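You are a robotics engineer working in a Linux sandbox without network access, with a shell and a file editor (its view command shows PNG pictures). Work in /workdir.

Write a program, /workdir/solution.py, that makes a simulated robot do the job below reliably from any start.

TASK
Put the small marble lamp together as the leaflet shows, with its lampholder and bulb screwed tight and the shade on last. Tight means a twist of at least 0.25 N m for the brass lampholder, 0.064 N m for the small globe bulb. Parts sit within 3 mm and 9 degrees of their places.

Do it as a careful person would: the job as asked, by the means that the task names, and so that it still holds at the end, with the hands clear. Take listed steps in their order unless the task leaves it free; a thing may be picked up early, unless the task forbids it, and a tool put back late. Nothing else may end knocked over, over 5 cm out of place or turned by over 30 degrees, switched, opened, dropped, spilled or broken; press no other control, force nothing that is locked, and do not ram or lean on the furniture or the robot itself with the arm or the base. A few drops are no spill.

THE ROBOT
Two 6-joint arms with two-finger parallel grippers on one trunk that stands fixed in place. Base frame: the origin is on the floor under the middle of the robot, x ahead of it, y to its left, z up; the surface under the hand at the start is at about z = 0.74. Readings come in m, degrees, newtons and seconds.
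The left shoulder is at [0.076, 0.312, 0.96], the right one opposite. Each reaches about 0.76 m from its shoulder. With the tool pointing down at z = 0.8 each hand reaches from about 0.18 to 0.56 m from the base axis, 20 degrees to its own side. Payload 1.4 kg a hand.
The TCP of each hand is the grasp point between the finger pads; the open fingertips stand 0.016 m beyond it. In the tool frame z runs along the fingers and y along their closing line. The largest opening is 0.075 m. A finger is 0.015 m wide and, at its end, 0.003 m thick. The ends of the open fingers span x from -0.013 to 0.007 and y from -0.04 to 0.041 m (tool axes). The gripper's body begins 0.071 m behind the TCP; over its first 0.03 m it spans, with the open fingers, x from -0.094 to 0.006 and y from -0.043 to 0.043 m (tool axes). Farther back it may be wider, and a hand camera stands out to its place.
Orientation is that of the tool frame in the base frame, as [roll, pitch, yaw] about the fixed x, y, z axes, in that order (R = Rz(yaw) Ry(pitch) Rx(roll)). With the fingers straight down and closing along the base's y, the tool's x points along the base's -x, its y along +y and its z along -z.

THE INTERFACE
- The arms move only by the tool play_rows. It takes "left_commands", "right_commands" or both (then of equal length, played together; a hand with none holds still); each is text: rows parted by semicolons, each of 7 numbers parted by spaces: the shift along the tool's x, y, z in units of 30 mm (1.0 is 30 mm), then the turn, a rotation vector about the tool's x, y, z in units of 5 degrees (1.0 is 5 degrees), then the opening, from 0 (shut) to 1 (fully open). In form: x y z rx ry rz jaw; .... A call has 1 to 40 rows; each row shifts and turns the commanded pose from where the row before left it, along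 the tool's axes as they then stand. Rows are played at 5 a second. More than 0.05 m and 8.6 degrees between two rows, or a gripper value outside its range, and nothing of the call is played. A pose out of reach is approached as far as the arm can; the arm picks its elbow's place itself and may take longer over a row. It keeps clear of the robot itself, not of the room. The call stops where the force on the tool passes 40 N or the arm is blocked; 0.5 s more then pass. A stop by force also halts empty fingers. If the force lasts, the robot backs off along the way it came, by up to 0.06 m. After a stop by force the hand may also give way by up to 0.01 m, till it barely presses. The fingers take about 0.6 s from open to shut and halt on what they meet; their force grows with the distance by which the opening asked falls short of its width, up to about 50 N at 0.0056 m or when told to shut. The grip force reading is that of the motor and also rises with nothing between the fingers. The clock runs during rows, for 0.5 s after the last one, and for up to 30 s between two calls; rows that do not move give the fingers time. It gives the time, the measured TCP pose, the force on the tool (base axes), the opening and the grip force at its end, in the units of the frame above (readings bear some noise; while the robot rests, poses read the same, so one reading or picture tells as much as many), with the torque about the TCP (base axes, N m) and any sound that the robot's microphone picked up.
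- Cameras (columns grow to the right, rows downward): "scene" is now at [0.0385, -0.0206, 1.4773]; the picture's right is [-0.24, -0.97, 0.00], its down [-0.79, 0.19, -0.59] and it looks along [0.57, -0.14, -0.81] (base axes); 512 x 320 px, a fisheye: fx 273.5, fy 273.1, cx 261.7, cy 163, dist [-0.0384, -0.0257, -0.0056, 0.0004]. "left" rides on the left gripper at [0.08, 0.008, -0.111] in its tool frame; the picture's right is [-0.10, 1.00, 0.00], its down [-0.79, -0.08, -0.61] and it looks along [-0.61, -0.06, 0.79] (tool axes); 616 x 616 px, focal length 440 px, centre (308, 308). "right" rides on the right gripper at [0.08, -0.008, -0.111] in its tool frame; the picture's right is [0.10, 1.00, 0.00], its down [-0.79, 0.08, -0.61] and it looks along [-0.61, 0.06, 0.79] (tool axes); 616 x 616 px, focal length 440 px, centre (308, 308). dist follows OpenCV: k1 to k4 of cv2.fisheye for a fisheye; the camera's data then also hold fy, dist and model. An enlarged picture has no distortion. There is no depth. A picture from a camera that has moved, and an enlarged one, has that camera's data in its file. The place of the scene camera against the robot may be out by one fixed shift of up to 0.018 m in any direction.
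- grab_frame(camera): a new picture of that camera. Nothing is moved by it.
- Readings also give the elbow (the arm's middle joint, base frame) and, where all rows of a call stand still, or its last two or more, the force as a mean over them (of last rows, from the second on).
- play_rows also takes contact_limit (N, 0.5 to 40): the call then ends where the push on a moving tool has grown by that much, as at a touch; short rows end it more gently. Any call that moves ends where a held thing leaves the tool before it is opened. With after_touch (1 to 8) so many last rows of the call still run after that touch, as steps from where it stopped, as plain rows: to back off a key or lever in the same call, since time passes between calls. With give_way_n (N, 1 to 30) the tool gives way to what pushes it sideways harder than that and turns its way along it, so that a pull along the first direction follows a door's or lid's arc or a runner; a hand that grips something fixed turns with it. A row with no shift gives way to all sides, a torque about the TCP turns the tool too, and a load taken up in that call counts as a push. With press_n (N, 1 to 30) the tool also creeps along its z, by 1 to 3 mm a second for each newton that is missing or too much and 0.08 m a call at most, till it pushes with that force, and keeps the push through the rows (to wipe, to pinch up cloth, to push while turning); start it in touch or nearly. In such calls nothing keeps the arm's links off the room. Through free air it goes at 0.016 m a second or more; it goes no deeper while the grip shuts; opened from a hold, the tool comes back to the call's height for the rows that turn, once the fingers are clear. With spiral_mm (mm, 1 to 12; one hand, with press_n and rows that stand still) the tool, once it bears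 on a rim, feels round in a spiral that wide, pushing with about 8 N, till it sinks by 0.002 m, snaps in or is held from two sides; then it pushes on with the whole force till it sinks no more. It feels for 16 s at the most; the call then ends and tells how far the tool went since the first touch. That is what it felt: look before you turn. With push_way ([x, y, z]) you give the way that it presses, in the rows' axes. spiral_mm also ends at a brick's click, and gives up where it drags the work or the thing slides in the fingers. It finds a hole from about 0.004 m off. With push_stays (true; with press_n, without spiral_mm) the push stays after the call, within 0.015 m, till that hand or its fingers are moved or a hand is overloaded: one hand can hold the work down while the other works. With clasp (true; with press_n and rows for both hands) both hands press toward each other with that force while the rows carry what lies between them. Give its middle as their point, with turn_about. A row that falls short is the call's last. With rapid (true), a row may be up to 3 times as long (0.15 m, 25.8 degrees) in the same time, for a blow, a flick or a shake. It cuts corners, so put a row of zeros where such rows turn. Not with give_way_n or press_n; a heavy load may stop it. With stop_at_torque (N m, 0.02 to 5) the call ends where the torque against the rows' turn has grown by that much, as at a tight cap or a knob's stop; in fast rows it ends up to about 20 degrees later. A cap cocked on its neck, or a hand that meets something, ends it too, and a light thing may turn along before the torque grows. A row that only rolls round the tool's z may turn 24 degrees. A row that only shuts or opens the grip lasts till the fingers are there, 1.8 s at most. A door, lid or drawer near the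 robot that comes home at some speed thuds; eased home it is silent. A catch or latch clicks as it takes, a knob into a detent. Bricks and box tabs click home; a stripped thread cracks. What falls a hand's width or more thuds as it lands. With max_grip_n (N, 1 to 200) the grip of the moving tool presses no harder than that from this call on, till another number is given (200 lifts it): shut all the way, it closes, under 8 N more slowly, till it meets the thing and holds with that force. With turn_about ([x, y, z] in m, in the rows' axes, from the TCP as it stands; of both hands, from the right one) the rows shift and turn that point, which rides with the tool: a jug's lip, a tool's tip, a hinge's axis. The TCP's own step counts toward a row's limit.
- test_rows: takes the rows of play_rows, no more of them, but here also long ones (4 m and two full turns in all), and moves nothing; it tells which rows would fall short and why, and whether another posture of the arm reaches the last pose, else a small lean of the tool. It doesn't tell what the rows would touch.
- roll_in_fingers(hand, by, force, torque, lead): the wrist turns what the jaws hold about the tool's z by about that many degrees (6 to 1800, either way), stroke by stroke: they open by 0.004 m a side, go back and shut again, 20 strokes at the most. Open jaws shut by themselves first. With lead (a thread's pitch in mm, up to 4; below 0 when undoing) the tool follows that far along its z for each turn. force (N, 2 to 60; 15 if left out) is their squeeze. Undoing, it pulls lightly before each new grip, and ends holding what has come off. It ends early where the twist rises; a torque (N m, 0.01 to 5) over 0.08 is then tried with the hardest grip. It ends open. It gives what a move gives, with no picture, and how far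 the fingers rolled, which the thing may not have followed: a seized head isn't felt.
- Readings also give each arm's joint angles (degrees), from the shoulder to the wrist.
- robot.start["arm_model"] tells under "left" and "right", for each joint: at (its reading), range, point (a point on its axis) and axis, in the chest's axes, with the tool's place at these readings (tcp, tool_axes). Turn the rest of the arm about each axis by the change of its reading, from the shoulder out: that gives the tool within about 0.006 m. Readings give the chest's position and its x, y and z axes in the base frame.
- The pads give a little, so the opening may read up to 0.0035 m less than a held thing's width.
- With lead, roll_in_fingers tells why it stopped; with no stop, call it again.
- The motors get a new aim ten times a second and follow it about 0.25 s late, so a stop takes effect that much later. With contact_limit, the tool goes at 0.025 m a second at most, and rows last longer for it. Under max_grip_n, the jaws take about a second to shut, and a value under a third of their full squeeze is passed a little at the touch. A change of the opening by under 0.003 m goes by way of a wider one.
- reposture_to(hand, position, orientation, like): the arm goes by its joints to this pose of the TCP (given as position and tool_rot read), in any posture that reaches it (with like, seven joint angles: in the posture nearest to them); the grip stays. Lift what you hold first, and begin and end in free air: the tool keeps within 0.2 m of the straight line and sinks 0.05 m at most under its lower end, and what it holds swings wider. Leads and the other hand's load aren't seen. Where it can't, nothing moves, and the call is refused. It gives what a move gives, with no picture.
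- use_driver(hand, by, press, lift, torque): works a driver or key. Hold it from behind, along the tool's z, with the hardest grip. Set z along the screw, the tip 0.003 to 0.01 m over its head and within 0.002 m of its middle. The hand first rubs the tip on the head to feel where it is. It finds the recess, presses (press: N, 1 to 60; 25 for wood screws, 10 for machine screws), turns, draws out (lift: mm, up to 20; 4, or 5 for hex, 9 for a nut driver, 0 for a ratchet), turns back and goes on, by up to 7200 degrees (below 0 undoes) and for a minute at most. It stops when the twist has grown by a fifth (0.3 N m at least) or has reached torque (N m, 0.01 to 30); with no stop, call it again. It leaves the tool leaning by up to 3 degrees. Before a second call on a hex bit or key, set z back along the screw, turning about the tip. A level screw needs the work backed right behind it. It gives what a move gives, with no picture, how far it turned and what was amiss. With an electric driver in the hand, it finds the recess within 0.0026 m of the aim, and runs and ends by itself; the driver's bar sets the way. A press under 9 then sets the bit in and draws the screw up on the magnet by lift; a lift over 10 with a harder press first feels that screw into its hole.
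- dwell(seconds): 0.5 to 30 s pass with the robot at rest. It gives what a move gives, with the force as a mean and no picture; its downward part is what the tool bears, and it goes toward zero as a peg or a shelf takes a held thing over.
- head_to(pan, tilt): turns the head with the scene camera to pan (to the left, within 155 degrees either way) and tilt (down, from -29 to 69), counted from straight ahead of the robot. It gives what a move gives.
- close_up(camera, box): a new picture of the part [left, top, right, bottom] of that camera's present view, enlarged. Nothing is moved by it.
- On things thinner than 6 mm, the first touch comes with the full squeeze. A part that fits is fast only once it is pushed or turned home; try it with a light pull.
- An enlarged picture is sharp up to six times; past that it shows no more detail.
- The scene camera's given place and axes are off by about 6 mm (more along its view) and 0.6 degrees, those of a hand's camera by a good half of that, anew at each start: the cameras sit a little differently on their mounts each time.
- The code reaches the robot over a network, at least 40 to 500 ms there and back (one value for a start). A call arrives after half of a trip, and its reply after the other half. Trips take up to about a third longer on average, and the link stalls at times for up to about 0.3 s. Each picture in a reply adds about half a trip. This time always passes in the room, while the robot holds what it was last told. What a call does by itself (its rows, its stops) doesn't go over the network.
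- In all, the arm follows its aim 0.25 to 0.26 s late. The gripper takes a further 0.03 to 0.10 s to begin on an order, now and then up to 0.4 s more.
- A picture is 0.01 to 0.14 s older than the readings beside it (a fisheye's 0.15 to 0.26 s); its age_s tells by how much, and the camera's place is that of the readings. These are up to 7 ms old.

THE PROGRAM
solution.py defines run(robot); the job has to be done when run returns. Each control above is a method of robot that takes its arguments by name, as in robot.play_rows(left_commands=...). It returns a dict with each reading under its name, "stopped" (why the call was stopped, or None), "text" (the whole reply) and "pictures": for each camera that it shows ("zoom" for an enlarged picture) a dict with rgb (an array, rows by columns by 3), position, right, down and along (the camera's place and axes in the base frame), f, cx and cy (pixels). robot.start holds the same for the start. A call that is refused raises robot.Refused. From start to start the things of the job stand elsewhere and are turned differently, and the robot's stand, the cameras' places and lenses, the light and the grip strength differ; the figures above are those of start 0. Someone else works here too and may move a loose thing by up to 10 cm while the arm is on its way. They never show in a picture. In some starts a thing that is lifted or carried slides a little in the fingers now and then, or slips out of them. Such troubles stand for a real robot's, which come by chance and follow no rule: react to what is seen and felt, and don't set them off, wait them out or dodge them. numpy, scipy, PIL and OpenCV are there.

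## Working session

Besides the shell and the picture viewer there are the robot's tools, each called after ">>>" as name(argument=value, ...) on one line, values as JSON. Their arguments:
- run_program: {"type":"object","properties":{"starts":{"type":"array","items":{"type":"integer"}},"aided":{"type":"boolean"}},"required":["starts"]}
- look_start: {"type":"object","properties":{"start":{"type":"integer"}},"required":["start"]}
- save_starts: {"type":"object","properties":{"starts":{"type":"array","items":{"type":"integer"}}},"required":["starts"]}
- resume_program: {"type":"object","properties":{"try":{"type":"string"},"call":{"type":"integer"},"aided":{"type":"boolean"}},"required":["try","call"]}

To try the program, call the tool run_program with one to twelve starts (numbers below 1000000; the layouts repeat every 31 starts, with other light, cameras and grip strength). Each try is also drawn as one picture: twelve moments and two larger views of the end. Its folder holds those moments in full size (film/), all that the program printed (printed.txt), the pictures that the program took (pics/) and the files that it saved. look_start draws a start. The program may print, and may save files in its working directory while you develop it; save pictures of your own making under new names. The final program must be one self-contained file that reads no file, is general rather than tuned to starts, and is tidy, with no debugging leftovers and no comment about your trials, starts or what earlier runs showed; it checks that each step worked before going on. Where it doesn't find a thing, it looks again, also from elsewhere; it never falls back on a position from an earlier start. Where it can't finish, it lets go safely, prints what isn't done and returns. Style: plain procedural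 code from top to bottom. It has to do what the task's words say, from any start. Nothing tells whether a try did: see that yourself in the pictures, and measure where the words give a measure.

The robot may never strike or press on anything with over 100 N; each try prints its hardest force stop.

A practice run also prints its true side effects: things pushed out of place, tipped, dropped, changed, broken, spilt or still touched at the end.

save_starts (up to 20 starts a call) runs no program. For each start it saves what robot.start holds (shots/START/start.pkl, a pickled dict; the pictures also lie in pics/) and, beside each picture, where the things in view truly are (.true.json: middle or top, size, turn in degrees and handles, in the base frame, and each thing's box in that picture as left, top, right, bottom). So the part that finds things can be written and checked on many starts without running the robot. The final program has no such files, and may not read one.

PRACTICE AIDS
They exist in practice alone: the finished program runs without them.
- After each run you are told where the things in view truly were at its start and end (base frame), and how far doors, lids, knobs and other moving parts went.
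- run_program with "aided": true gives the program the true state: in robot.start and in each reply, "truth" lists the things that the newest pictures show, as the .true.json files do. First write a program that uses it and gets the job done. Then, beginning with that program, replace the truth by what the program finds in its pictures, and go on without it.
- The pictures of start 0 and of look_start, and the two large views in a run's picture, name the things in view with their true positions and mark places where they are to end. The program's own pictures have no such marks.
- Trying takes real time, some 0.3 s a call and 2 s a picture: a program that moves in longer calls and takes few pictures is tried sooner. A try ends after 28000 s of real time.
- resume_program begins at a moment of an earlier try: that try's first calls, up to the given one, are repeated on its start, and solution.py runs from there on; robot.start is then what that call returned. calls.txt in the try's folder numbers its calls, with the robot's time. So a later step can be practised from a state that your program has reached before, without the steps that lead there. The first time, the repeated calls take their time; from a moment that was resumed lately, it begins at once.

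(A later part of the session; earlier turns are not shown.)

```bash
cd /workdir; cat src/50_motion.py; cat src/90_debug.py
```

```text
# ---------------------------------------------------------------- moving

FULL_OPENING = 0.075
JOINT_STIFFNESS = np.array([80.0, 80.0, 80.0, 10.0, 10.0, 10.0])
JOINT_FRICTION = np.array([0.2, 0.35, 0.35, 0.05, 0.03, 0.03])


def read_pose(reply, hand):
    turn = Rotation.from_euler("xyz", reply[hand + "_tool_rot"], degrees=True)
    return pose(reply[hand + "_position"], turn.as_matrix())


def new_arm(hand, reply):
    """An arm's state. Its aim is where it should read; its command also makes up for the load that it bears."""
    T = read_pose(reply, hand)
    return {"name": hand, "read": T, "aim": T, "command": T, "opening": reply[hand + "_opening"], "jaw": FULL_OPENING,
            "held": None, "hold": None, "load": 0.0, "twist": 0.0, "adrift": False, "calibrated": False,
            "errors": np.zeros(len(ERROR_SPREAD)), "doubt": np.diag(ERROR_SPREAD ** 2), "misread": np.zeros(6)}


def true_pose(arm, read=None):
    """Where the tool really is when it reads so, as far as the pictures have taught."""
    read = arm["read"] if read is None else read
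    twist = error_model(arm["name"], read, arm["load"], read[:3, 3])[:, :-6] @ arm["errors"][:-6]
    return twisted(read, twist, read[:3, 3])


def reading_for(arm, T):
    read = T
    for _ in range(3):
        read = read @ inv(true_pose(arm, read)) @ T
    return read


def take_readings(arm, reply):
    read = read_pose(reply, arm["name"])
    moved = twist_between(arm["read"], read, read[:3, 3])
    keep = np.ones(len(ERROR_SPREAD))
    keep[NEARBY] = np.exp(-np.linalg.norm(moved[:3]) / 0.3 - np.linalg.norm(moved[3:]) - 0.005)
    arm["errors"] = arm["errors"] * keep
    arm["doubt"] = arm["doubt"] * np.outer(keep, keep) + np.diag((1 - keep ** 2) * ERROR_SPREAD ** 2)
    arm["read"], arm["opening"], arm["twist"] = read, reply[arm["name"] + "_opening"], reply[arm["name"] + "_torque"][2]
    if arm["held"]:
        arm["held"]["T"] = true_pose(arm) @ arm["grip"]


def load_point(arm, T):
    return middle_of(dict(arm["held"], T=T @ arm["grip"])) if arm["held"] else T[:3, 3]


def command_for(arm, aim):
    torques = jacobian(arm["name"], aim, load_point(arm, aim))[2] * arm["load"]
    give = jacobian(arm["name"], aim, aim[:3, 3]) @ (torques / JOINT_STIFFNESS)
    return within_range(arm["name"], twisted(aim, give, aim[:3, 3]))


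def felt(arm):
    """The force and torque on the tool beyond its load, from how far the soft joints are off their command."""
    hand, read = arm["name"], arm["read"]
    J = jacobian(hand, read, load_point(arm, read))
    torques = JOINT_STIFFNESS * (joints_for(hand, read)[0] - joints_for(hand, arm["command"])[0]) + J[2] * arm["load"]
    weighted = J / JOINT_FRICTION ** 2
    return np.linalg.solve(weighted @ J.T + np.diag(np.array([3, 3, 5, 0.15, 0.15, 0.5]) ** -2), weighted @ torques)


def rows_to(arm, commands):
    """Rows in whole tenths of a millimetre and of a degree, and the command that they add up to."""
    rows, now = [], arm["command"]
    for goal in commands:
        way = inv(now) @ goal
        count = int(max(np.linalg.norm(way[:3, 3]) / 0.04, np.linalg.norm(rotvec(way[:3, :3])) / (8 * DEG))) + 1
        for left in range(count, 0, -1):
            way = inv(now) @ goal
            shift, turn = (way[:3, 3] / left).round(4), (rotvec(way[:3, :3]) / left / DEG).round(1)
            row = [*(shift / 0.03), *(turn / 5), arm["jaw"] / FULL_OPENING]
            rows.append(" ".join(f"{number:.5f}" for number in row))
            now = now @ pose(shift, rot(turn * DEG))
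    return rows, now


def play(w, arm, aims, **options):
    """Take the arm through these aims. Returns why it stopped short, if it did."""
    rows, command = rows_to(arm, [command_for(arm, aim) for aim in aims])
    for first in range(0, len(rows), 40):
        reply = w["robot"].play_rows(**{arm["name"] + "_commands": ";".join(rows[first:first + 40])}, **options)
        for hand in HANDS:
            take_readings(w[hand], reply)
        if reply["stopped"] or "out of reach" in reply["text"]:
            arm["aim"], arm["command"], arm["adrift"] = arm["read"], command_for(arm, arm["read"]), True
            return reply["stopped"] or "out of reach"
    arm["aim"], arm["command"] = aims[-1], command
    return None


def move(w, arm, aims, **options):
    stop = play(w, arm, aims, **options)
    if stop:
        raise RuntimeError(f"the {arm['name']} arm stopped: {stop}")


def way_to(arm, goal):
    now = true_pose(arm)
    return twist_between(now, goal, now[:3, 3])


def steer(w, arm, twist):
    """Shift the aim by what it takes to move the real tool by this twist."""
    now, count = true_pose(arm), int(np.linalg.norm(twist[:3]) / 0.015) + 1
    move(w, arm, [reading_for(arm, twisted(now, twist * (k + 1) / count, now[:3, 3])) @ inv(arm["read"]) @ arm["aim"]
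                  for k in range(count)])


def rests(arm):
    return felt(arm)[2] > 4


def settle(w, arm, goal, within=0.9 * MM):
    """Work off what friction leaves between the tool and its goal, unless it comes to rest just above that."""
    for gain in (1.0, 0.9, 0.7, 0.7, 0.5, 0.5):
        way = way_to(arm, goal)
        if rests(arm) and np.linalg.norm(way[:2]) < 3 * MM and abs(way[2]) < 6 * MM:
            return
        if np.linalg.norm(felt(arm)[:3]) > 7:
            raise RuntimeError(f"the {arm['name']} hand touches something")
        if np.linalg.norm(way[:3]) < within and np.linalg.norm(way[3:]) < within / 0.075:
            return
        steer(w, arm, gain * way)


def lower(w, arm, goal, step, guided=False, force=2.5):
    """Go straight down to the goal, or till the tool rests on something. Returns the height that is left.

    A guided tool is held on its line by what it carries, so it isn't steered sideways.
    """
    for _ in range(int(-way_to(arm, goal)[2] / step) + 12):
        way = way_to(arm, goal)
        if way[2] > -0.5 * MM or felt(arm)[2] > force:
            break
        twist = way * (0 if guided else 0.6)
        twist[2] = max(way[2] - 0.5 * MM, -step)
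        steer(w, arm, twist)
    return -way_to(arm, goal)[2]


def lift(w, arm, height):
    steer(w, arm, np.r_[UP * height, 0, 0, 0])


def set_jaw(w, arm, opening, **options):
    arm["jaw"] = float(np.clip(opening, 0, FULL_OPENING))
    move(w, arm, [arm["aim"]] * 2, **options)


def bear_down(w, arm, force):
    """Leave the held part's weight to what it rests on, and press it down lightly."""
    arm["load"] = -force
    move(w, arm, [arm["read"]])


def let_go(w, arm, opening):
    """Stop pushing but keep any twist, so that nothing is turned back, and open the fingers."""
    arm["held"], arm["load"], arm["aim"] = None, 0.0, pose(arm["read"][:3, 3], arm["aim"][:3, :3])
    set_jaw(w, arm, opening)


def find_command(w, arm):
    """Find the command anew after a trouble: it lies midway between where the arm rests coming from either side."""
    aim, about, lags = arm["aim"], arm["aim"][:3, 3], []
    for side in (1, -1):
        away = twisted(aim, jacobian(arm["name"], aim, about) @ np.array([1, 1, -1, 2, 2, 2]) * side * DEG, about)
        move(w, arm, [away, away, aim, aim])
        lags.append(twist_between(aim, arm["read"], about))
    arm["aim"], arm["command"] = (twisted(T, np.mean(lags, axis=0), about) for T in (aim, arm["command"]))
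    arm["adrift"] = False


def stance_of(hand, T):
    """A pose as bearing, distance and height from the arm's base, heading against that bearing, and slant."""
    out, heading = T[:3, 3] - [0.06, 0.3 * SIDE[hand], 0], yaw_of(T)
    bearing = np.arctan2(out[1], out[0])
    slant = np.arctan2(T[:2, 2] @ [np.cos(heading), np.sin(heading)], -T[2, 2])
    return np.array([bearing, np.hypot(*out[:2]), out[2], wrap(heading - bearing), slant])


def pose_at(hand, stance):
    bearing, distance, height, heading, slant = stance
    place = [0.06 + distance * np.cos(bearing), 0.3 * SIDE[hand] + distance * np.sin(bearing), height]
    return pose(place, tool_axes(bearing + heading, slant))


def things_but(w, *apart):
    return [thing for thing in w["things"] if not any(thing is one for one in apart)]


def obstacles(w, arm):
    other = w[OTHER[arm["name"]]]
    return things_but(w, arm["held"]) + arm_bodies(other["name"], true_pose(other), other["opening"])


def load_balls(kind, grip):
    points = np.concatenate([piece["points"] for piece in SHAPES[kind] if piece["hides"]])
    points = points[::len(points) // 40 + 1]
    points = np.r_[points, (points + points.mean(0) * [0, 0, 1]) / 2, points * [0, 0, 1]]
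    return np.c_[apply(grip, points), np.full(len(points), 4 * MM)]


def detours(start, end):
    """Lists of stances to pass on the way: none, ones over the top, scattered ones and widely scattered ones."""
    found = [[]]
    for height in np.arange(max(start[2], end[2]), 1.2, 0.035):
        for distance in (1.0, 0.45, 0.36, 0.28):
            for calm in (1.0, 0.4):
                found.append([[s[0], min(s[1], distance), height, s[3] * calm, s[4] * calm + (1 - calm) * 45 * DEG]
                              for s in (start, end)])
    scatter = np.random.default_rng(0).normal(size=(3000, 2, 5)) * [8 * DEG, 0.05, 0.08, 20 * DEG, 12 * DEG]
    scatter[:150, :, 2] = np.abs(scatter[:150, :, 2])
    scatter[150:] *= 2
    return found + list(scatter + [start, end])


def eased(length):
    """Marks from 0 to this length, at most 1 apart and closer together at both ends."""
    count = np.arange(int(length) + 6)
    strides = np.minimum(np.minimum(count, count[::-1]) + 1, 6)
    return np.r_[0, np.cumsum(strides)] * length / strides.sum()


def route(w, arm, goal):
    """Poses along a short way to the goal that keeps well clear of things and of the joints' ends."""
    hand, bodies = arm["name"], obstacles(w, arm)
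    balls = hand_balls(max(arm["opening"], arm["jaw"]))
    if arm["held"]:
        balls = np.r_[balls, load_balls(arm["held"]["kind"], arm["grip"])]
    start, end = stance_of(hand, true_pose(arm)), stance_of(hand, goal)
    stride = np.array([3 * DEG, 0.02, 0.02, 5 * DEG, 5 * DEG]) * (0.8 if arm["held"] else 1.1)
    best = (np.inf, None)
    for count, detour in enumerate(detours(start, end)):
        if count > best[0] + 200:
            break
        stances = np.array([start, *detour, end])
        marks = np.r_[0, np.cumsum(np.abs(np.diff(stances, axis=0) / stride).max(1) + 1e-6)]
        if marks[-1] + 3 > best[0]:
            continue
        steps = eased(marks[-1])
        between = np.array([np.interp(steps, marks, values) for values in stances.T]).T
        poses = np.array([pose_at(hand, stance) for stance in between])
        joints = joint_room(arm, poses)
        cost = marks[-1] + 50 * max(min(joints[0], joints[-1], 9 * DEG) - DEG - joints.min(), 0) / DEG
        if cost > best[0] or joints.min() < min(joints[0], joints[-1], 3 * DEG) - DEG:
            continue
        gaps = room(arm, poses, balls, bodies)
        ends, away = gaps[[0, -1], None].clip(-0.008), np.array([steps, steps[::-1]])
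        needed = np.where(away < 7, ends, 1).min(0).clip(None, 0.013) - 0.004
        wanted = (ends + 0.004 * away).min(0).clip(None, 0.035)
        if (gaps > needed)[away.min(0) > 1].all():
            cost += (wanted - gaps.clip(-0.008)).clip(0).sum() / MM
            best = min(best, (cost, poses), key=lambda entry: entry[0])
    if best[1] is None:
        raise RuntimeError(f"the {hand} arm has no free way")
    return [*best[1][1:-1], goal]


def travel(w, arm, goal):
    aims = [reading_for(arm, T) for T in route(w, arm, goal)]
    move(w, arm, aims + aims[-1:])


def parking_pose(hand):
    return pose([0.17, 0.56 * SIDE[hand], 0.98], tool_axes(50 * DEG * SIDE[hand], 20 * DEG))


def parked(arm):
    return np.linalg.norm(way_to(arm, parking_pose(arm["name"]))[:3]) < 0.04


def park(w, arm):
    if not parked(arm):
        travel(w, arm, parking_pose(arm["name"]))
    if arm["adrift"]:
        find_command(w, arm)


# ================================================================ practice only
import pickle, time, traceback, os, base64, zlib
np.set_printoptions(precision=4, suppress=True, linewidth=220)
DBG = {"n": 0, "calls": 0, "log": open("log.txt", "w"), "truth": {}, "w": None}
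U6 = np.repeat([MM, DEG], 3)
KIND = {'tall marble taper': 'taper', 'brass band': 'band', 'green marble block': 'green', 'flared marble block': 'flared', 'small linen lampshade': 'shade', 'brass lampholder': 'holder', 'small globe bulb': 'bulb', 'marble lamp foot': 'foot'}
def log(*a):
    print(f"[{DBG['calls']}]", *a, file=DBG["log"], flush=True)
def fmt(T):
    return f"{(T[:3,3]/MM).round(1)} yaw {yaw_of(T)/DEG:.1f} lean {lean_of(T)/DEG:.1f}"
def dbg_draw(view, bodies, screens=[]):
    im = np.ascontiguousarray(view['rgb'][..., ::-1]).astype(np.uint8)
    for b in bodies:
        p, _ = outline(view, b, bodies + screens, 5)
        for u, v in project(view, p): cv2.circle(im, (int(round(u * 16)), int(round(v * 16))), 12, (0, 0, 255), -1, cv2.LINE_AA, 4)
    return im
def dbg_save(name, ims):
    h = max(i.shape[0] for i in ims)
    cv2.imwrite(f"o{DBG['calls']:04d}_{name}.jpg", np.hstack([np.pad(i, ((0, h - i.shape[0]), (0, 0), (0, 0))) for i in ims]), [1, 88])
class Spy:
    def __init__(s, r): s.r = r; s.start = r.start; s.Refused = r.Refused
    def __getattr__(s, name):
        def f(**k):
            r = getattr(s.r, name)(**k); DBG["calls"] += 1; DBG["reply"] = r
            if r.get("truth") and r.get("pictures"): DBG["truth"] = r["truth"] + (DBG["truth"] if DBG.get("tcall") == DBG["calls"] - 1 else []); DBG["tcall"] = DBG["calls"]
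            for t in r.get("truth") or [] if r.get("pictures") else []:
                old = DBG.setdefault("places", {}).setdefault(t["name"], [])
                if t["foot_top_z"][0] < 0.758 and not any(np.linalg.norm(np.array(t["centre"]) - c) < 0.004 for c in old):
                    if DBG["calls"] > 10 and old: log("   ** MOVED", t["name"], t["centre"], t["yaw"], t["tilt"])
                    old.append(np.array(t["centre"]))
            if name not in ("grab_frame", "close_up", "test_rows"):
                DBG["move"] = r
                ex = ' | '.join(l for l in r['text'].split('\n') if not l.startswith(('left_', 'right_', 'time', 'chest', 'head', 'truth')) and ('joints allow' not in l or 'out of reach' in l))
                if ex or r["stopped"]: log("   !!", name, r["stopped"], ex[:400])
            return r
        return f
def hook(name):
    def deco(g):
        f = globals().get(name)
        if f: globals()[name] = lambda *a, **k: g(f, *a, **k)
    return deco
def truth_of(thing):
    ts = [t for t in DBG["truth"] if KIND.get(t["name"]) == thing["kind"]]
    if not ts: return ""
    t = min(ts, key=lambda t: np.linalg.norm(t["centre"] - middle_of(thing)))
    return f" TRUE {t['centre']} yaw {t['yaw']} tilt {t['tilt']} z {t['foot_top_z']} diff {((middle_of(thing) - t['centre']) / MM).round(1)}"
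@hook("play")
def _(f, w, arm, commands, **k):
    out = f(w, arm, commands, **k); r = DBG["move"]; h = arm["name"]
    if out: log("   JOINTS", r[h + "_joint angles"], "misread", (arm["misread"] / DEG).round(1), "aims", [(joints_for(h, T)[0] / DEG).round().tolist() for T in commands[-3:]]); pickle.dump(commands, open(f"aims_{DBG['calls']}.pkl", "wb"))
    if arm["held"]: DBG.setdefault("twists", []).append(arm["twist"])
    log(f"     {h[0]} t{r['time']:.0f} n{len(commands)} true {(true_pose(arm)[:3,3]/MM).round(1)} yaw {yaw_of(true_pose(arm))/DEG:.1f} lag {(twist_between(arm['aim'], arm['read'], arm['read'][:3,3])/U6).round(1)} F {felt(arm)[:3].round(1)} T {felt(arm)[3:].round(2)} Tz {r[h+'_torque'][2]} o {arm['opening']/MM:.1f} g {r[h+'_finger_force']}", k or "")
    return out
@hook("survey")
def _(f, w, *a, **k):
    t = time.process_time(); out = f(w, *a, **k)
    dbg_save("survey", [dbg_draw(DBG["table view"], w["things"])])
    log(f"survey cpu {time.process_time()-t:.1f}", (twist_between(np.eye(4), w["scene"], camera_pose(w["lens"])[:3, 3]) / U6).round(1))
    for th in w["things"]: log("  ", th["kind"], fmt(th["T"]), f"{th.get('likeness', 0):.2f}", truth_of(th))
    return out
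@hook("route")
def _(f, w, arm, goal):
    t = time.process_time()
    try: return f(w, arm, goal)
    except RuntimeError: checkpoint(dict(w, goal=goal), "noway_" + arm["name"]); raise
    finally: DBG["route cpu"] = DBG.get("route cpu", 0) + time.process_time() - t
@hook("table_view")
def _(f, *a, **k):
    DBG["table view"] = f(*a, **k); return DBG["table view"]
@hook("adjust")
def _(f, views, bodies, screens, *a, **k):
    out = f(views, bodies, screens, *a, **k); DBG["fit"] = views, bodies, screens; return out
@hook("see_fingers")
def _(f, arm, picture):
    out = f(arm, picture); (v,), b, _s = DBG["fit"]
    dbg_save("fingers", [dbg_draw(v, b)]); log("fingers", [round(support(v, x, [])[0], 2) for x in b], (arm["errors"][MOUNT] / U6).round(1))
    return out
@hook("look")
def _(f, w, arm, focus, *a, **k):
    T0 = true_pose(arm); g0 = arm.get("grip"); F0 = focus["T"]; t = time.process_time(); ok = f(w, arm, focus, *a, **k); t = time.process_time() - t
    views, copies, screens = DBG["fit"]
    dbg_save("look", [dbg_draw(v, copies, screens) for v in views])
    kinds = (focus["kind"], arm["held"] and arm["held"]["kind"])
    log("look", arm["name"], focus["kind"], ok, f"cpu {t:.1f}", [(c["kind"], *[f"{s:.2f}/{n}" for s, n in (support(v, c, copies + screens) for v in views)]) for c in copies if c["kind"] in kinds],
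        "tool", (twist_between(T0, true_pose(arm), T0[:3, 3]) / U6).round(1), "focus", (twist_between(F0, focus["T"], F0[:3, 3]) / U6).round(1)[[0, 1, 2, 5]], truth_of(focus))
    if arm["held"]: log("    held", fmt(arm["held"]["T"]), "in hand", (twist_between(g0, arm["grip"], np.zeros(3)) / U6).round(1), "to lamp", (apply(inv(w["lamp"]["T"]), arm["held"]["T"][:3, 3]) / MM).round(1), truth_of(arm["held"]))
    return ok
@hook("see_spokes")
def _(f, w, shade):
    y = yaw_of(shade["T"]); f(w, shade); log("spokes", f"{y/DEG:.1f} -> {yaw_of(shade['T'])/DEG:.1f}", truth_of(shade))
@hook("fit_part")
def _(f, w):
    checkpoint(w, w["done"]); log("==== step", w["done"], ORDER[w["done"]])
    return f(w)
@hook("assemble")
def _(f, w):
    try:
        if DBG.pop("resumed", 0):
            while w["done"] < len(ORDER): fit_part(w)
        else: f(w)
    except RuntimeError as e:
        log("TROUBLE", e, [fr.name for fr in traceback.extract_tb(e.__traceback__) if fr.name not in ("_", "<lambda>")]); checkpoint(w, "trouble"); raise
@hook("screw_in")
def _(f, w, arm, yaw):
    DBG["twists"] = []
    try: return f(w, arm, yaw)
    finally: log("screwed", len(DBG["twists"]), "median", np.median(DBG["twists"] or [0]), "last", DBG["twists"][-8:])
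@hook("new_world")
def _(f, robot):
    if "STATE" in globals():
        w, DBG["calls"] = pickle.loads(zlib.decompress(base64.b64decode(STATE))); w["robot"] = robot; DBG["resumed"] = "trouble" not in STATE_NAME
        w.setdefault("troubles", []); w.setdefault("brink", w["lamp"]["T"][0, 3] - 0.14)
        for h in HANDS: w[h]["hold"] = {**holds_for(ORDER[w["done"]], np.eye(4))[0], **(w[h].get("hold") or {})}; w[h].setdefault("calibrated", True); w[h].setdefault("adrift", False); w[h].setdefault("misread", np.zeros(6))
    else: w = f(robot)
    DBG["w"] = w
    return w
def checkpoint(w, name):
    pickle.dump(({k: v for k, v in w.items() if k not in ("robot", "last look")}, DBG["calls"]), open(f"state_{DBG['calls']}_{name}.pkl", "wb"))
@hook("run")
def _(f, robot):
    t = time.time()
    try: f(Spy(robot))
    except Exception:
        log(traceback.format_exc()); print(traceback.format_exc()[-900:])
    log(f"real {time.time() - t:.0f} cpu {time.process_time():.0f} routes {DBG.get('route cpu', 0):.0f}")
@hook("lies_askew")
def _(f, w, arm, part):
    out = f(w, arm, part); log("askew", out, fmt(part["T"]), truth_of(part)); return out
```

```bash
cd /workdir; ls runs/056_start52 | head -50; cat runs/056_start52/printed.txt | cut -c1-200 | tail -30; tail -20 runs/056_start52/calls.txt | cut -c1-220
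```

```text
aims_330.pkl
aims_530.pkl
aims_531.pkl
calls.txt
film
film.png
log.txt
o0012_survey.jpg
o0014_fingers.jpg
o0014_look.jpg
o0016_fingers.jpg
o0016_look.jpg
o0018_fingers.jpg
o0018_look.jpg
o0020_fingers.jpg
o0020_look.jpg
o0024_fingers.jpg
o0024_look.jpg
o0026_fingers.jpg
o0026_look.jpg
o0028_fingers.jpg
o0028_look.jpg
o0030_fingers.jpg
o0030_look.jpg
o0032_look.jpg
o0037_look.jpg
o0048_look.jpg
o0053_look.jpg
o0056_look.jpg
o0081_look.jpg
o0083_look.jpg
o0087_look.jpg
o0094_look.jpg
o0102_look.jpg
o0107_look.jpg
o0133_look.jpg
o0135_look.jpg
o0139_look.jpg
o0149_look.jpg
o0157_look.jpg
o0159_look.jpg
o0181_look.jpg
o0183_look.jpg
o0188_look.jpg
o0198_look.jpg
o0203_look.jpg
o0209_look.jpg
o0233_look.jpg
o0235_look.jpg
o0239_look.jpg
After 6 of 10 parts: the right arm stopped: stopped in row 3 (right hand): the held thing left the tool; the commanded pose is now the measured one.
After 6 of 10 parts: the flared isn't where it should be.
After 6 of 10 parts: the flared isn't where it should be.
After 6 of 10 parts: the flared isn't where it should be.
After 6 of 10 parts: the flared isn't where it should be.
After 6 of 10 parts: the flared isn't where it should be.
After 6 of 10 parts: the flared isn't where it should be.
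After 6 of 10 parts: the flared isn't where it should be.
After 6 of 10 parts: the flared isn't where it should be.
After 6 of 10 parts: the flared isn't where it should be.
After 6 of 10 parts: the flared isn't where it should be.
After 6 of 10 parts: the flared isn't where it should be.
After 6 of 10 parts: the left arm stopped: out of reach.
After 6 of 10 parts: the left arm stopped: out of reach.
Not fitted: flared, holder, bulb, shade.
512 804.0 s play_rows
513 812.8 s play_rows
514 814.5 s play_rows
515 816.1 s play_rows
516 816.4 s grab_frame
517 816.9 s close_up
518 817.4 s close_up
519 817.9 s close_up
520 818.4 s close_up
521 818.9 s close_up
522 819.3 s close_up
523 820.3 s close_up
524 820.8 s close_up
525 830.9 s play_rows
526 832.6 s play_rows
527 832.9 s grab_frame
528 834.4 s play_rows
529 834.7 s grab_frame
530 837.4 s play_rows
531 838.4 s play_rows
```

```bash
cd /workdir; grep -n -E "TROUBLE|survey|flared|JOINTS|askew|!!" runs/056_start52/log.txt | awk -F'[][]' '$2>=320' | cut -c1-230 | head -60; echo; tail -22 runs/056_start52/log.txt | cut -c1-330
```

```text
339:[326] look right flared True cpu 0.1 [('flared', '0.96/160')] tool [-0.6 -0.6 -0.7 -0.1  0.1  0. ] focus [-1.1 -0.5 -0.   0.8]  TRUE [0.374, -0.09, 0.765] yaw 144.0 tilt 0 z [0.74, 0.79] diff [-2.4  1.2 -0.1]
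343:[330]    !! play_rows stopped in row 3 (right hand): the held thing left the tool; the commanded pose is now the measured one stopped in row 3 (right hand): the held thing left the tool; the commanded pose is now the measured 
344:[330]    JOINTS [25.2, 10.8, 0.0, 148.6, -35.1, 64.1, -16.3] misread [-0.5 -0.9  1.3 -2.1  1.4  2. ] aims [[25.0, 18.0, 150.0, -41.0, 26.0, -16.0], [25.0, 15.0, 150.0, -37.0, 26.0, -16.0], [25.0, 11.0, 149.0, -33.0, 26.0, -16.
346:[330] TROUBLE the right arm stopped: stopped in row 3 (right hand): the held thing left the tool; the commanded pose is now the measured one ['assemble', 'fit_part', 'take', 'lift', 'steer', 'move']
352:[343] survey cpu 2.4 [ 6.1  1.5 -9.4  0.2  0.1 -0. ]
360:[343]    flared [492.3 -27.9 781.8] yaw 179.0 lean 82.0 0.00  TRUE [0.373, -0.088, 0.765] yaw 143.0 tilt 0 z [0.74, 0.79] diff [94.6 60.5 20.3]
361:[343] ==== step 6 flared
363:[346] look left flared False cpu 0.2 [('flared', '0.10/144')] tool [ 0.  0. -0.  0.  0.  0.] focus [0. 0. 0. 0.]  TRUE [0.373, -0.088, 0.765] yaw 143.0 tilt 0 z [0.74, 0.79] diff [94.6 60.5 20.3]
365:[348] look left flared False cpu 0.2 [('flared', '0.10/146')] tool [0. 0. 0. 0. 0. 0.] focus [0. 0. 0. 0.]  TRUE [0.373, -0.088, 0.765] yaw 143.0 tilt 0 z [0.74, 0.79] diff [94.6 60.5 20.3]
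366:[348] TROUBLE the flared isn't where it should be ['assemble', 'fit_part', 'take', 'check_look']
372:[361] survey cpu 1.0 [ 6.1  1.5 -9.4  0.2  0.1 -0. ]
380:[361]    flared [492.3 -27.9 781.8] yaw 179.0 lean 82.0 0.00  TRUE [0.373, -0.088, 0.765] yaw 143.0 tilt 0 z [0.74, 0.79] diff [94.6 60.5 20.3]
381:[361] ==== step 6 flared
383:[364] look right flared False cpu 0.2 [('flared', '0.14/143')] tool [-0.  0.  0.  0.  0.  0.] focus [0. 0. 0. 0.]  TRUE [0.373, -0.088, 0.765] yaw 143.0 tilt 0 z [0.74, 0.79] diff [94.6 60.5 20.3]
385:[366] look right flared False cpu 0.2 [('flared', '0.14/144')] tool [0. 0. 0. 0. 0. 0.] focus [0. 0. 0. 0.]  TRUE [0.373, -0.088, 0.765] yaw 143.0 tilt 0 z [0.74, 0.79] diff [94.6 60.5 20.3]
386:[366] TROUBLE the flared isn't where it should be ['assemble', 'fit_part', 'take', 'check_look']
392:[379] survey cpu 1.0 [ 6.1  1.5 -9.4  0.2  0.1 -0. ]
400:[379]    flared [492.3 -27.9 781.8] yaw 179.0 lean 82.0 0.00  TRUE [0.373, -0.088, 0.765] yaw 143.0 tilt 0 z [0.74, 0.79] diff [94.6 60.5 20.3]
401:[379] ==== step 6 flared
403:[382] look left flared False cpu 0.2 [('flared', '0.24/162')] tool [0. 0. 0. 0. 0. 0.] focus [0. 0. 0. 0.]  TRUE [0.373, -0.088, 0.765] yaw 143.0 tilt 0 z [0.74, 0.79] diff [94.6 60.5 20.3]
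405:[384] look left flared False cpu 0.2 [('flared', '0.24/163')] tool [ 0. -0. -0.  0.  0.  0.] focus [0. 0. 0. 0.]  TRUE [0.373, -0.088, 0.765] yaw 143.0 tilt 0 z [0.74, 0.79] diff [94.6 60.5 20.3]
406:[384] TROUBLE the flared isn't where it should be ['assemble', 'fit_part', 'take', 'check_look']
412:[397] survey cpu 1.0 [ 6.1  1.5 -9.4  0.2  0.1 -0. ]
420:[397]    flared [492.3 -27.9 781.8] yaw 179.0 lean 82.0 0.00  TRUE [0.373, -0.088, 0.765] yaw 143.0 tilt 0 z [0.74, 0.79] diff [94.6 60.5 20.3]
421:[397] ==== step 6 flared
423:[400] look right flared False cpu 0.2 [('flared', '0.20/165')] tool [ 0. -0. -0.  0.  0.  0.] focus [0. 0. 0. 0.]  TRUE [0.373, -0.088, 0.765] yaw 143.0 tilt 0 z [0.74, 0.79] diff [94.6 60.5 20.3]
425:[402] look right flared False cpu 0.2 [('flared', '0.21/165')] tool [-0.  0.  0.  0.  0.  0.] focus [0. 0. 0. 0.]  TRUE [0.373, -0.088, 0.765] yaw 143.0 tilt 0 z [0.74, 0.79] diff [94.6 60.5 20.3]
426:[402] TROUBLE the flared isn't where it should be ['assemble', 'fit_part', 'take', 'check_look']
432:[415] survey cpu 0.9 [ 6.1  1.5 -9.4  0.2  0.1 -0. ]
440:[415]    flared [492.3 -27.9 781.8] yaw 179.0 lean 82.0 0.00  TRUE [0.373, -0.088, 0.765] yaw 143.0 tilt 0 z [0.74, 0.79] diff [94.6 60.5 20.3]
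441:[415] ==== step 6 flared
443:[418] look left flared False cpu 0.2 [('flared', '0.10/146')] tool [ 0.  0. -0.  0.  0.  0.] focus [0. 0. 0. 0.]  TRUE [0.373, -0.088, 0.765] yaw 143.0 tilt 0 z [0.74, 0.79] diff [94.6 60.5 20.3]
445:[420] look left flared False cpu 0.2 [('flared', '0.10/145')] tool [ 0. -0.  0.  0.  0.  0.] focus [0. 0. 0. 0.]  TRUE [0.373, -0.088, 0.765] yaw 143.0 tilt 0 z [0.74, 0.79] diff [94.6 60.5 20.3]
446:[420] TROUBLE the flared isn't where it should be ['assemble', 'fit_part', 'take', 'check_look']
452:[433] survey cpu 1.1 [ 6.1  1.5 -9.4  0.2  0.1 -0. ]
460:[433]    flared [492.3 -27.9 781.8] yaw 179.0 lean 82.0 0.00  TRUE [0.373, -0.088, 0.765] yaw 143.0 tilt 0 z [0.74, 0.79] diff [94.6 60.5 20.3]
461:[433] ==== step 6 flared
463:[436] look right flared False cpu 0.2 [('flared', '0.11/141')] tool [0. 0. 0. 0. 0. 0.] focus [0. 0. 0. 0.]  TRUE [0.373, -0.088, 0.765] yaw 143.0 tilt 0 z [0.74, 0.79] diff [94.6 60.5 20.3]
465:[438] look right flared False cpu 0.2 [('flared', '0.10/142')] tool [ 0.  0. -0.  0.  0.  0.] focus [0. 0. 0. 0.]  TRUE [0.373, -0.088, 0.765] yaw 143.0 tilt 0 z [0.74, 0.79] diff [94.6 60.5 20.3]
466:[438] TROUBLE the flared isn't where it should be ['assemble', 'fit_part', 'take', 'check_look']
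472:[451] survey cpu 1.2 [ 6.1  1.5 -9.4  0.2  0.1 -0. ]
480:[451]    flared [492.3 -27.9 781.8] yaw 179.0 lean 82.0 0.00  TRUE [0.373, -0.088, 0.765] yaw 143.0 tilt 0 z [0.74, 0.79] diff [94.6 60.5 20.3]
481:[451] ==== step 6 flared
483:[454] look left flared False cpu 0.2 [('flared', '0.19/163')] tool [0. 0. 0. 0. 0. 0.] focus [0. 0. 0. 0.]  TRUE [0.373, -0.088, 0.765] yaw 143.0 tilt 0 z [0.74, 0.79] diff [94.6 60.5 20.3]
485:[456] look left flared False cpu 0.2 [('flared', '0.20/163')] tool [-0.  0.  0.  0.  0.  0.] focus [0. 0. 0. 0.]  TRUE [0.373, -0.088, 0.765] yaw 143.0 tilt 0 z [0.74, 0.79] diff [94.6 60.5 20.3]
486:[456] TROUBLE the flared isn't where it should be ['assemble', 'fit_part', 'take', 'check_look']
492:[470] survey cpu 1.1 [ 6.1  1.5 -9.4  0.2  0.1 -0. ]
500:[470]    flared [492.3 -27.9 781.8] yaw 179.0 lean 82.0 0.00  TRUE [0.373, -0.088, 0.765] yaw 143.0 tilt 0 z [0.74, 0.79] diff [94.6 60.5 20.3]
501:[470] ==== step 6 flared
503:[473] look right flared False cpu 0.2 [('flared', '0.21/165')] tool [-0. -0.  0.  0.  0.  0.] focus [0. 0. 0. 0.]  TRUE [0.373, -0.088, 0.765] yaw 143.0 tilt 0 z [0.74, 0.79] diff [94.6 60.5 20.3]
505:[475] look right flared False cpu 0.2 [('flared', '0.20/165')] tool [ 0. -0.  0.  0.  0.  0.] focus [0. 0. 0. 0.]  TRUE [0.373, -0.088, 0.765] yaw 143.0 tilt 0 z [0.74, 0.79] diff [94.6 60.5 20.3]
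506:[475] TROUBLE the flared isn't where it should be ['assemble', 'fit_part', 'take', 'check_look']
512:[488] survey cpu 1.2 [ 6.1  1.5 -9.4  0.2  0.1 -0. ]
520:[488]    flared [492.3 -27.9 781.8] yaw 179.0 lean 82.0 0.00  TRUE [0.373, -0.088, 0.765] yaw 143.0 tilt 0 z [0.74, 0.79] diff [94.6 60.5 20.3]
521:[488] ==== step 6 flared
523:[491] look right flared False cpu 0.3 [('flared', '0.26/113')] tool [-0.  0.  0.  0.  0.  0.] focus [0. 0. 0. 0.]  TRUE [0.373, -0.088, 0.765] yaw 143.0 tilt 0 z [0.74, 0.79] diff [94.6 60.5 20.3]
525:[493] look right flared False cpu 0.3 [('flared', '0.24/114')] tool [0. 0. 0. 0. 0. 0.] focus [0. 0. 0. 0.]  TRUE [0.373, -0.088, 0.765] yaw 143.0 tilt 0 z [0.74, 0.79] diff [94.6 60.5 20.3]
526:[493] TROUBLE the flared isn't where it should be ['assemble', 'fit_part', 'take', 'check_look']
532:[506] survey cpu 1.2 [ 6.1  1.5 -9.4  0.2  0.1 -0. ]
540:[506]    flared [492.3 -27.9 781.8] yaw 179.0 lean 82.0 0.00  TRUE [0.373, -0.088, 0.765] yaw 143.0 tilt 0 z [0.74, 0.79] diff [94.6 60.5 20.3]

[524] survey cpu 1.2 [ 6.1  1.5 -9.4  0.2  0.1 -0. ]
[524]    leaflet [819.  -49.3 740. ] yaw -8.6 lean 0.0 0.87 
[524]    foot [503.7 -28.3 740. ] yaw 0.3 lean 0.0 0.60 
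[524]    shade [ 541.9 -239.4  740. ] yaw -5.9 lean 0.0 0.61  TRUE [0.541, -0.241, 0.785] yaw 24.0 tilt 0 z [0.74, 0.83] diff [0.9 1.6 0. ]
[524]    tray [588.1 247.8 740. ] yaw 0.5 lean 0.0 0.51 
[524]    holder [ 519.1 -426.   740. ] yaw -0.0 lean 0.0 0.82  TRUE [0.518, -0.428, 0.759] yaw 27.0 tilt 0 z [0.74, 0.778] diff [1.1 2.  0. ]
[524]    ring [ 451.7 -388.9  740. ] yaw -0.1 lean 0.0 0.63 
[524]    bulb [ 376.8 -395.7  740. ] yaw -0.1 lean 0.0 0.65  TRUE [0.375, -0.397, 0.772] yaw -44.0 tilt 0 z [0.74, 0.804] diff [1.8 1.3 0.1]
[524]    flared [492.3 -27.9 781.8] yaw 179.0 lean 82.0 0.00  TRUE [0.373, -0.088, 0.765] yaw 143.0 tilt 0 z [0.74, 0.79] diff [94.6 60.5 20.3]
[524] ==== step 6 flared
[526]      l t833 n44 true [459.4 -26.3 855.7] yaw -0.6 lag [ 2.8  1.1 -1.7  0.1 -0.1  0.3] F [ 0.6  0.2 -0.5] T [-0.02  0.09  0.02] Tz 0.06 o 69.0 g 0.0 
[527] look left flared False cpu 0.3 [('flared', '0.29/109')] tool [ 0. -0. -0.  0.  0.  0.] focus [0. 0. 0. 0.]  TRUE [0.373, -0.088, 0.765] yaw 143.0 tilt 0 z [0.74, 0.79] diff [94.6 60.5 20.3]
[528]      l t834 n1 true [459.3 -26.2 855.9] yaw -0.6 lag [ 2.7  1.2 -1.5  0.1 -0.1  0.3] F [ 0.6  0.2 -0.4] T [-0.02  0.08  0.02] Tz -0.01 o 69.0 g 0.1 
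[529] look left flared False cpu 0.3 [('flared', '0.29/111')] tool [0. 0. 0. 0. 0. 0.] focus [0. 0. 0. 0.]  TRUE [0.373, -0.088, 0.765] yaw 143.0 tilt 0 z [0.74, 0.79] diff [94.6 60.5 20.3]
[529] TROUBLE the flared isn't where it should be ['assemble', 'fit_part', 'take', 'check_look']
[530]    !! play_rows None left hand out of reach, approached as far as the arm can: row 7 (row 7: joint 4 at its end (1 is at the shoulder); short by 0.008 m and 0.0 degrees)
[530]    JOINTS [41.0, 59.2, 0.0, 19.3, 76.9, 100.4, 38.7] misread [-1.2 -2.9  3.5 -5.7 -0.2 -1. ] aims [[-41.0, 58.0, 25.0, 79.0, 10.0, -39.0], [-41.0, 62.0, 14.0, 86.0, 10.0, -39.0], [-41.0, 61.0, 14.0, 87.0, 10.0, -39.0]]
[530]      l t837 n8 true [475.4 -40.2 957.5] yaw -1.1 lag [ 0. -0. -0.  0.  0.  0.] F [-0.  0. -0.] T [-0.  0. -0.] Tz -0.03 o 69.0 g 0.0 
[531]    !! play_rows None left hand out of reach, approached as far as the arm can: row 1 (row 1: the arm can't take that pose from this posture; short by 0.006 m and 0.0 degrees)
[531]    JOINTS [41.0, 61.5, 0.0, 20.9, 76.2, 100.4, 38.7] misread [-1.2 -2.9  3.5 -5.7 -0.2 -1. ] aims [[-41.0, 61.0, 14.0, 80.0, 10.0, -39.0]]
[531]      l t838 n1 true [474.4 -39.  930.9] yaw -0.9 lag [-0.  0.  0.  0.  0.  0.] F [-0.  0. -0.] T [-0.  0. -0.] Tz 0.01 o 69.0 g 0.1 
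[531] real 1117 cpu 45 routes 3
```

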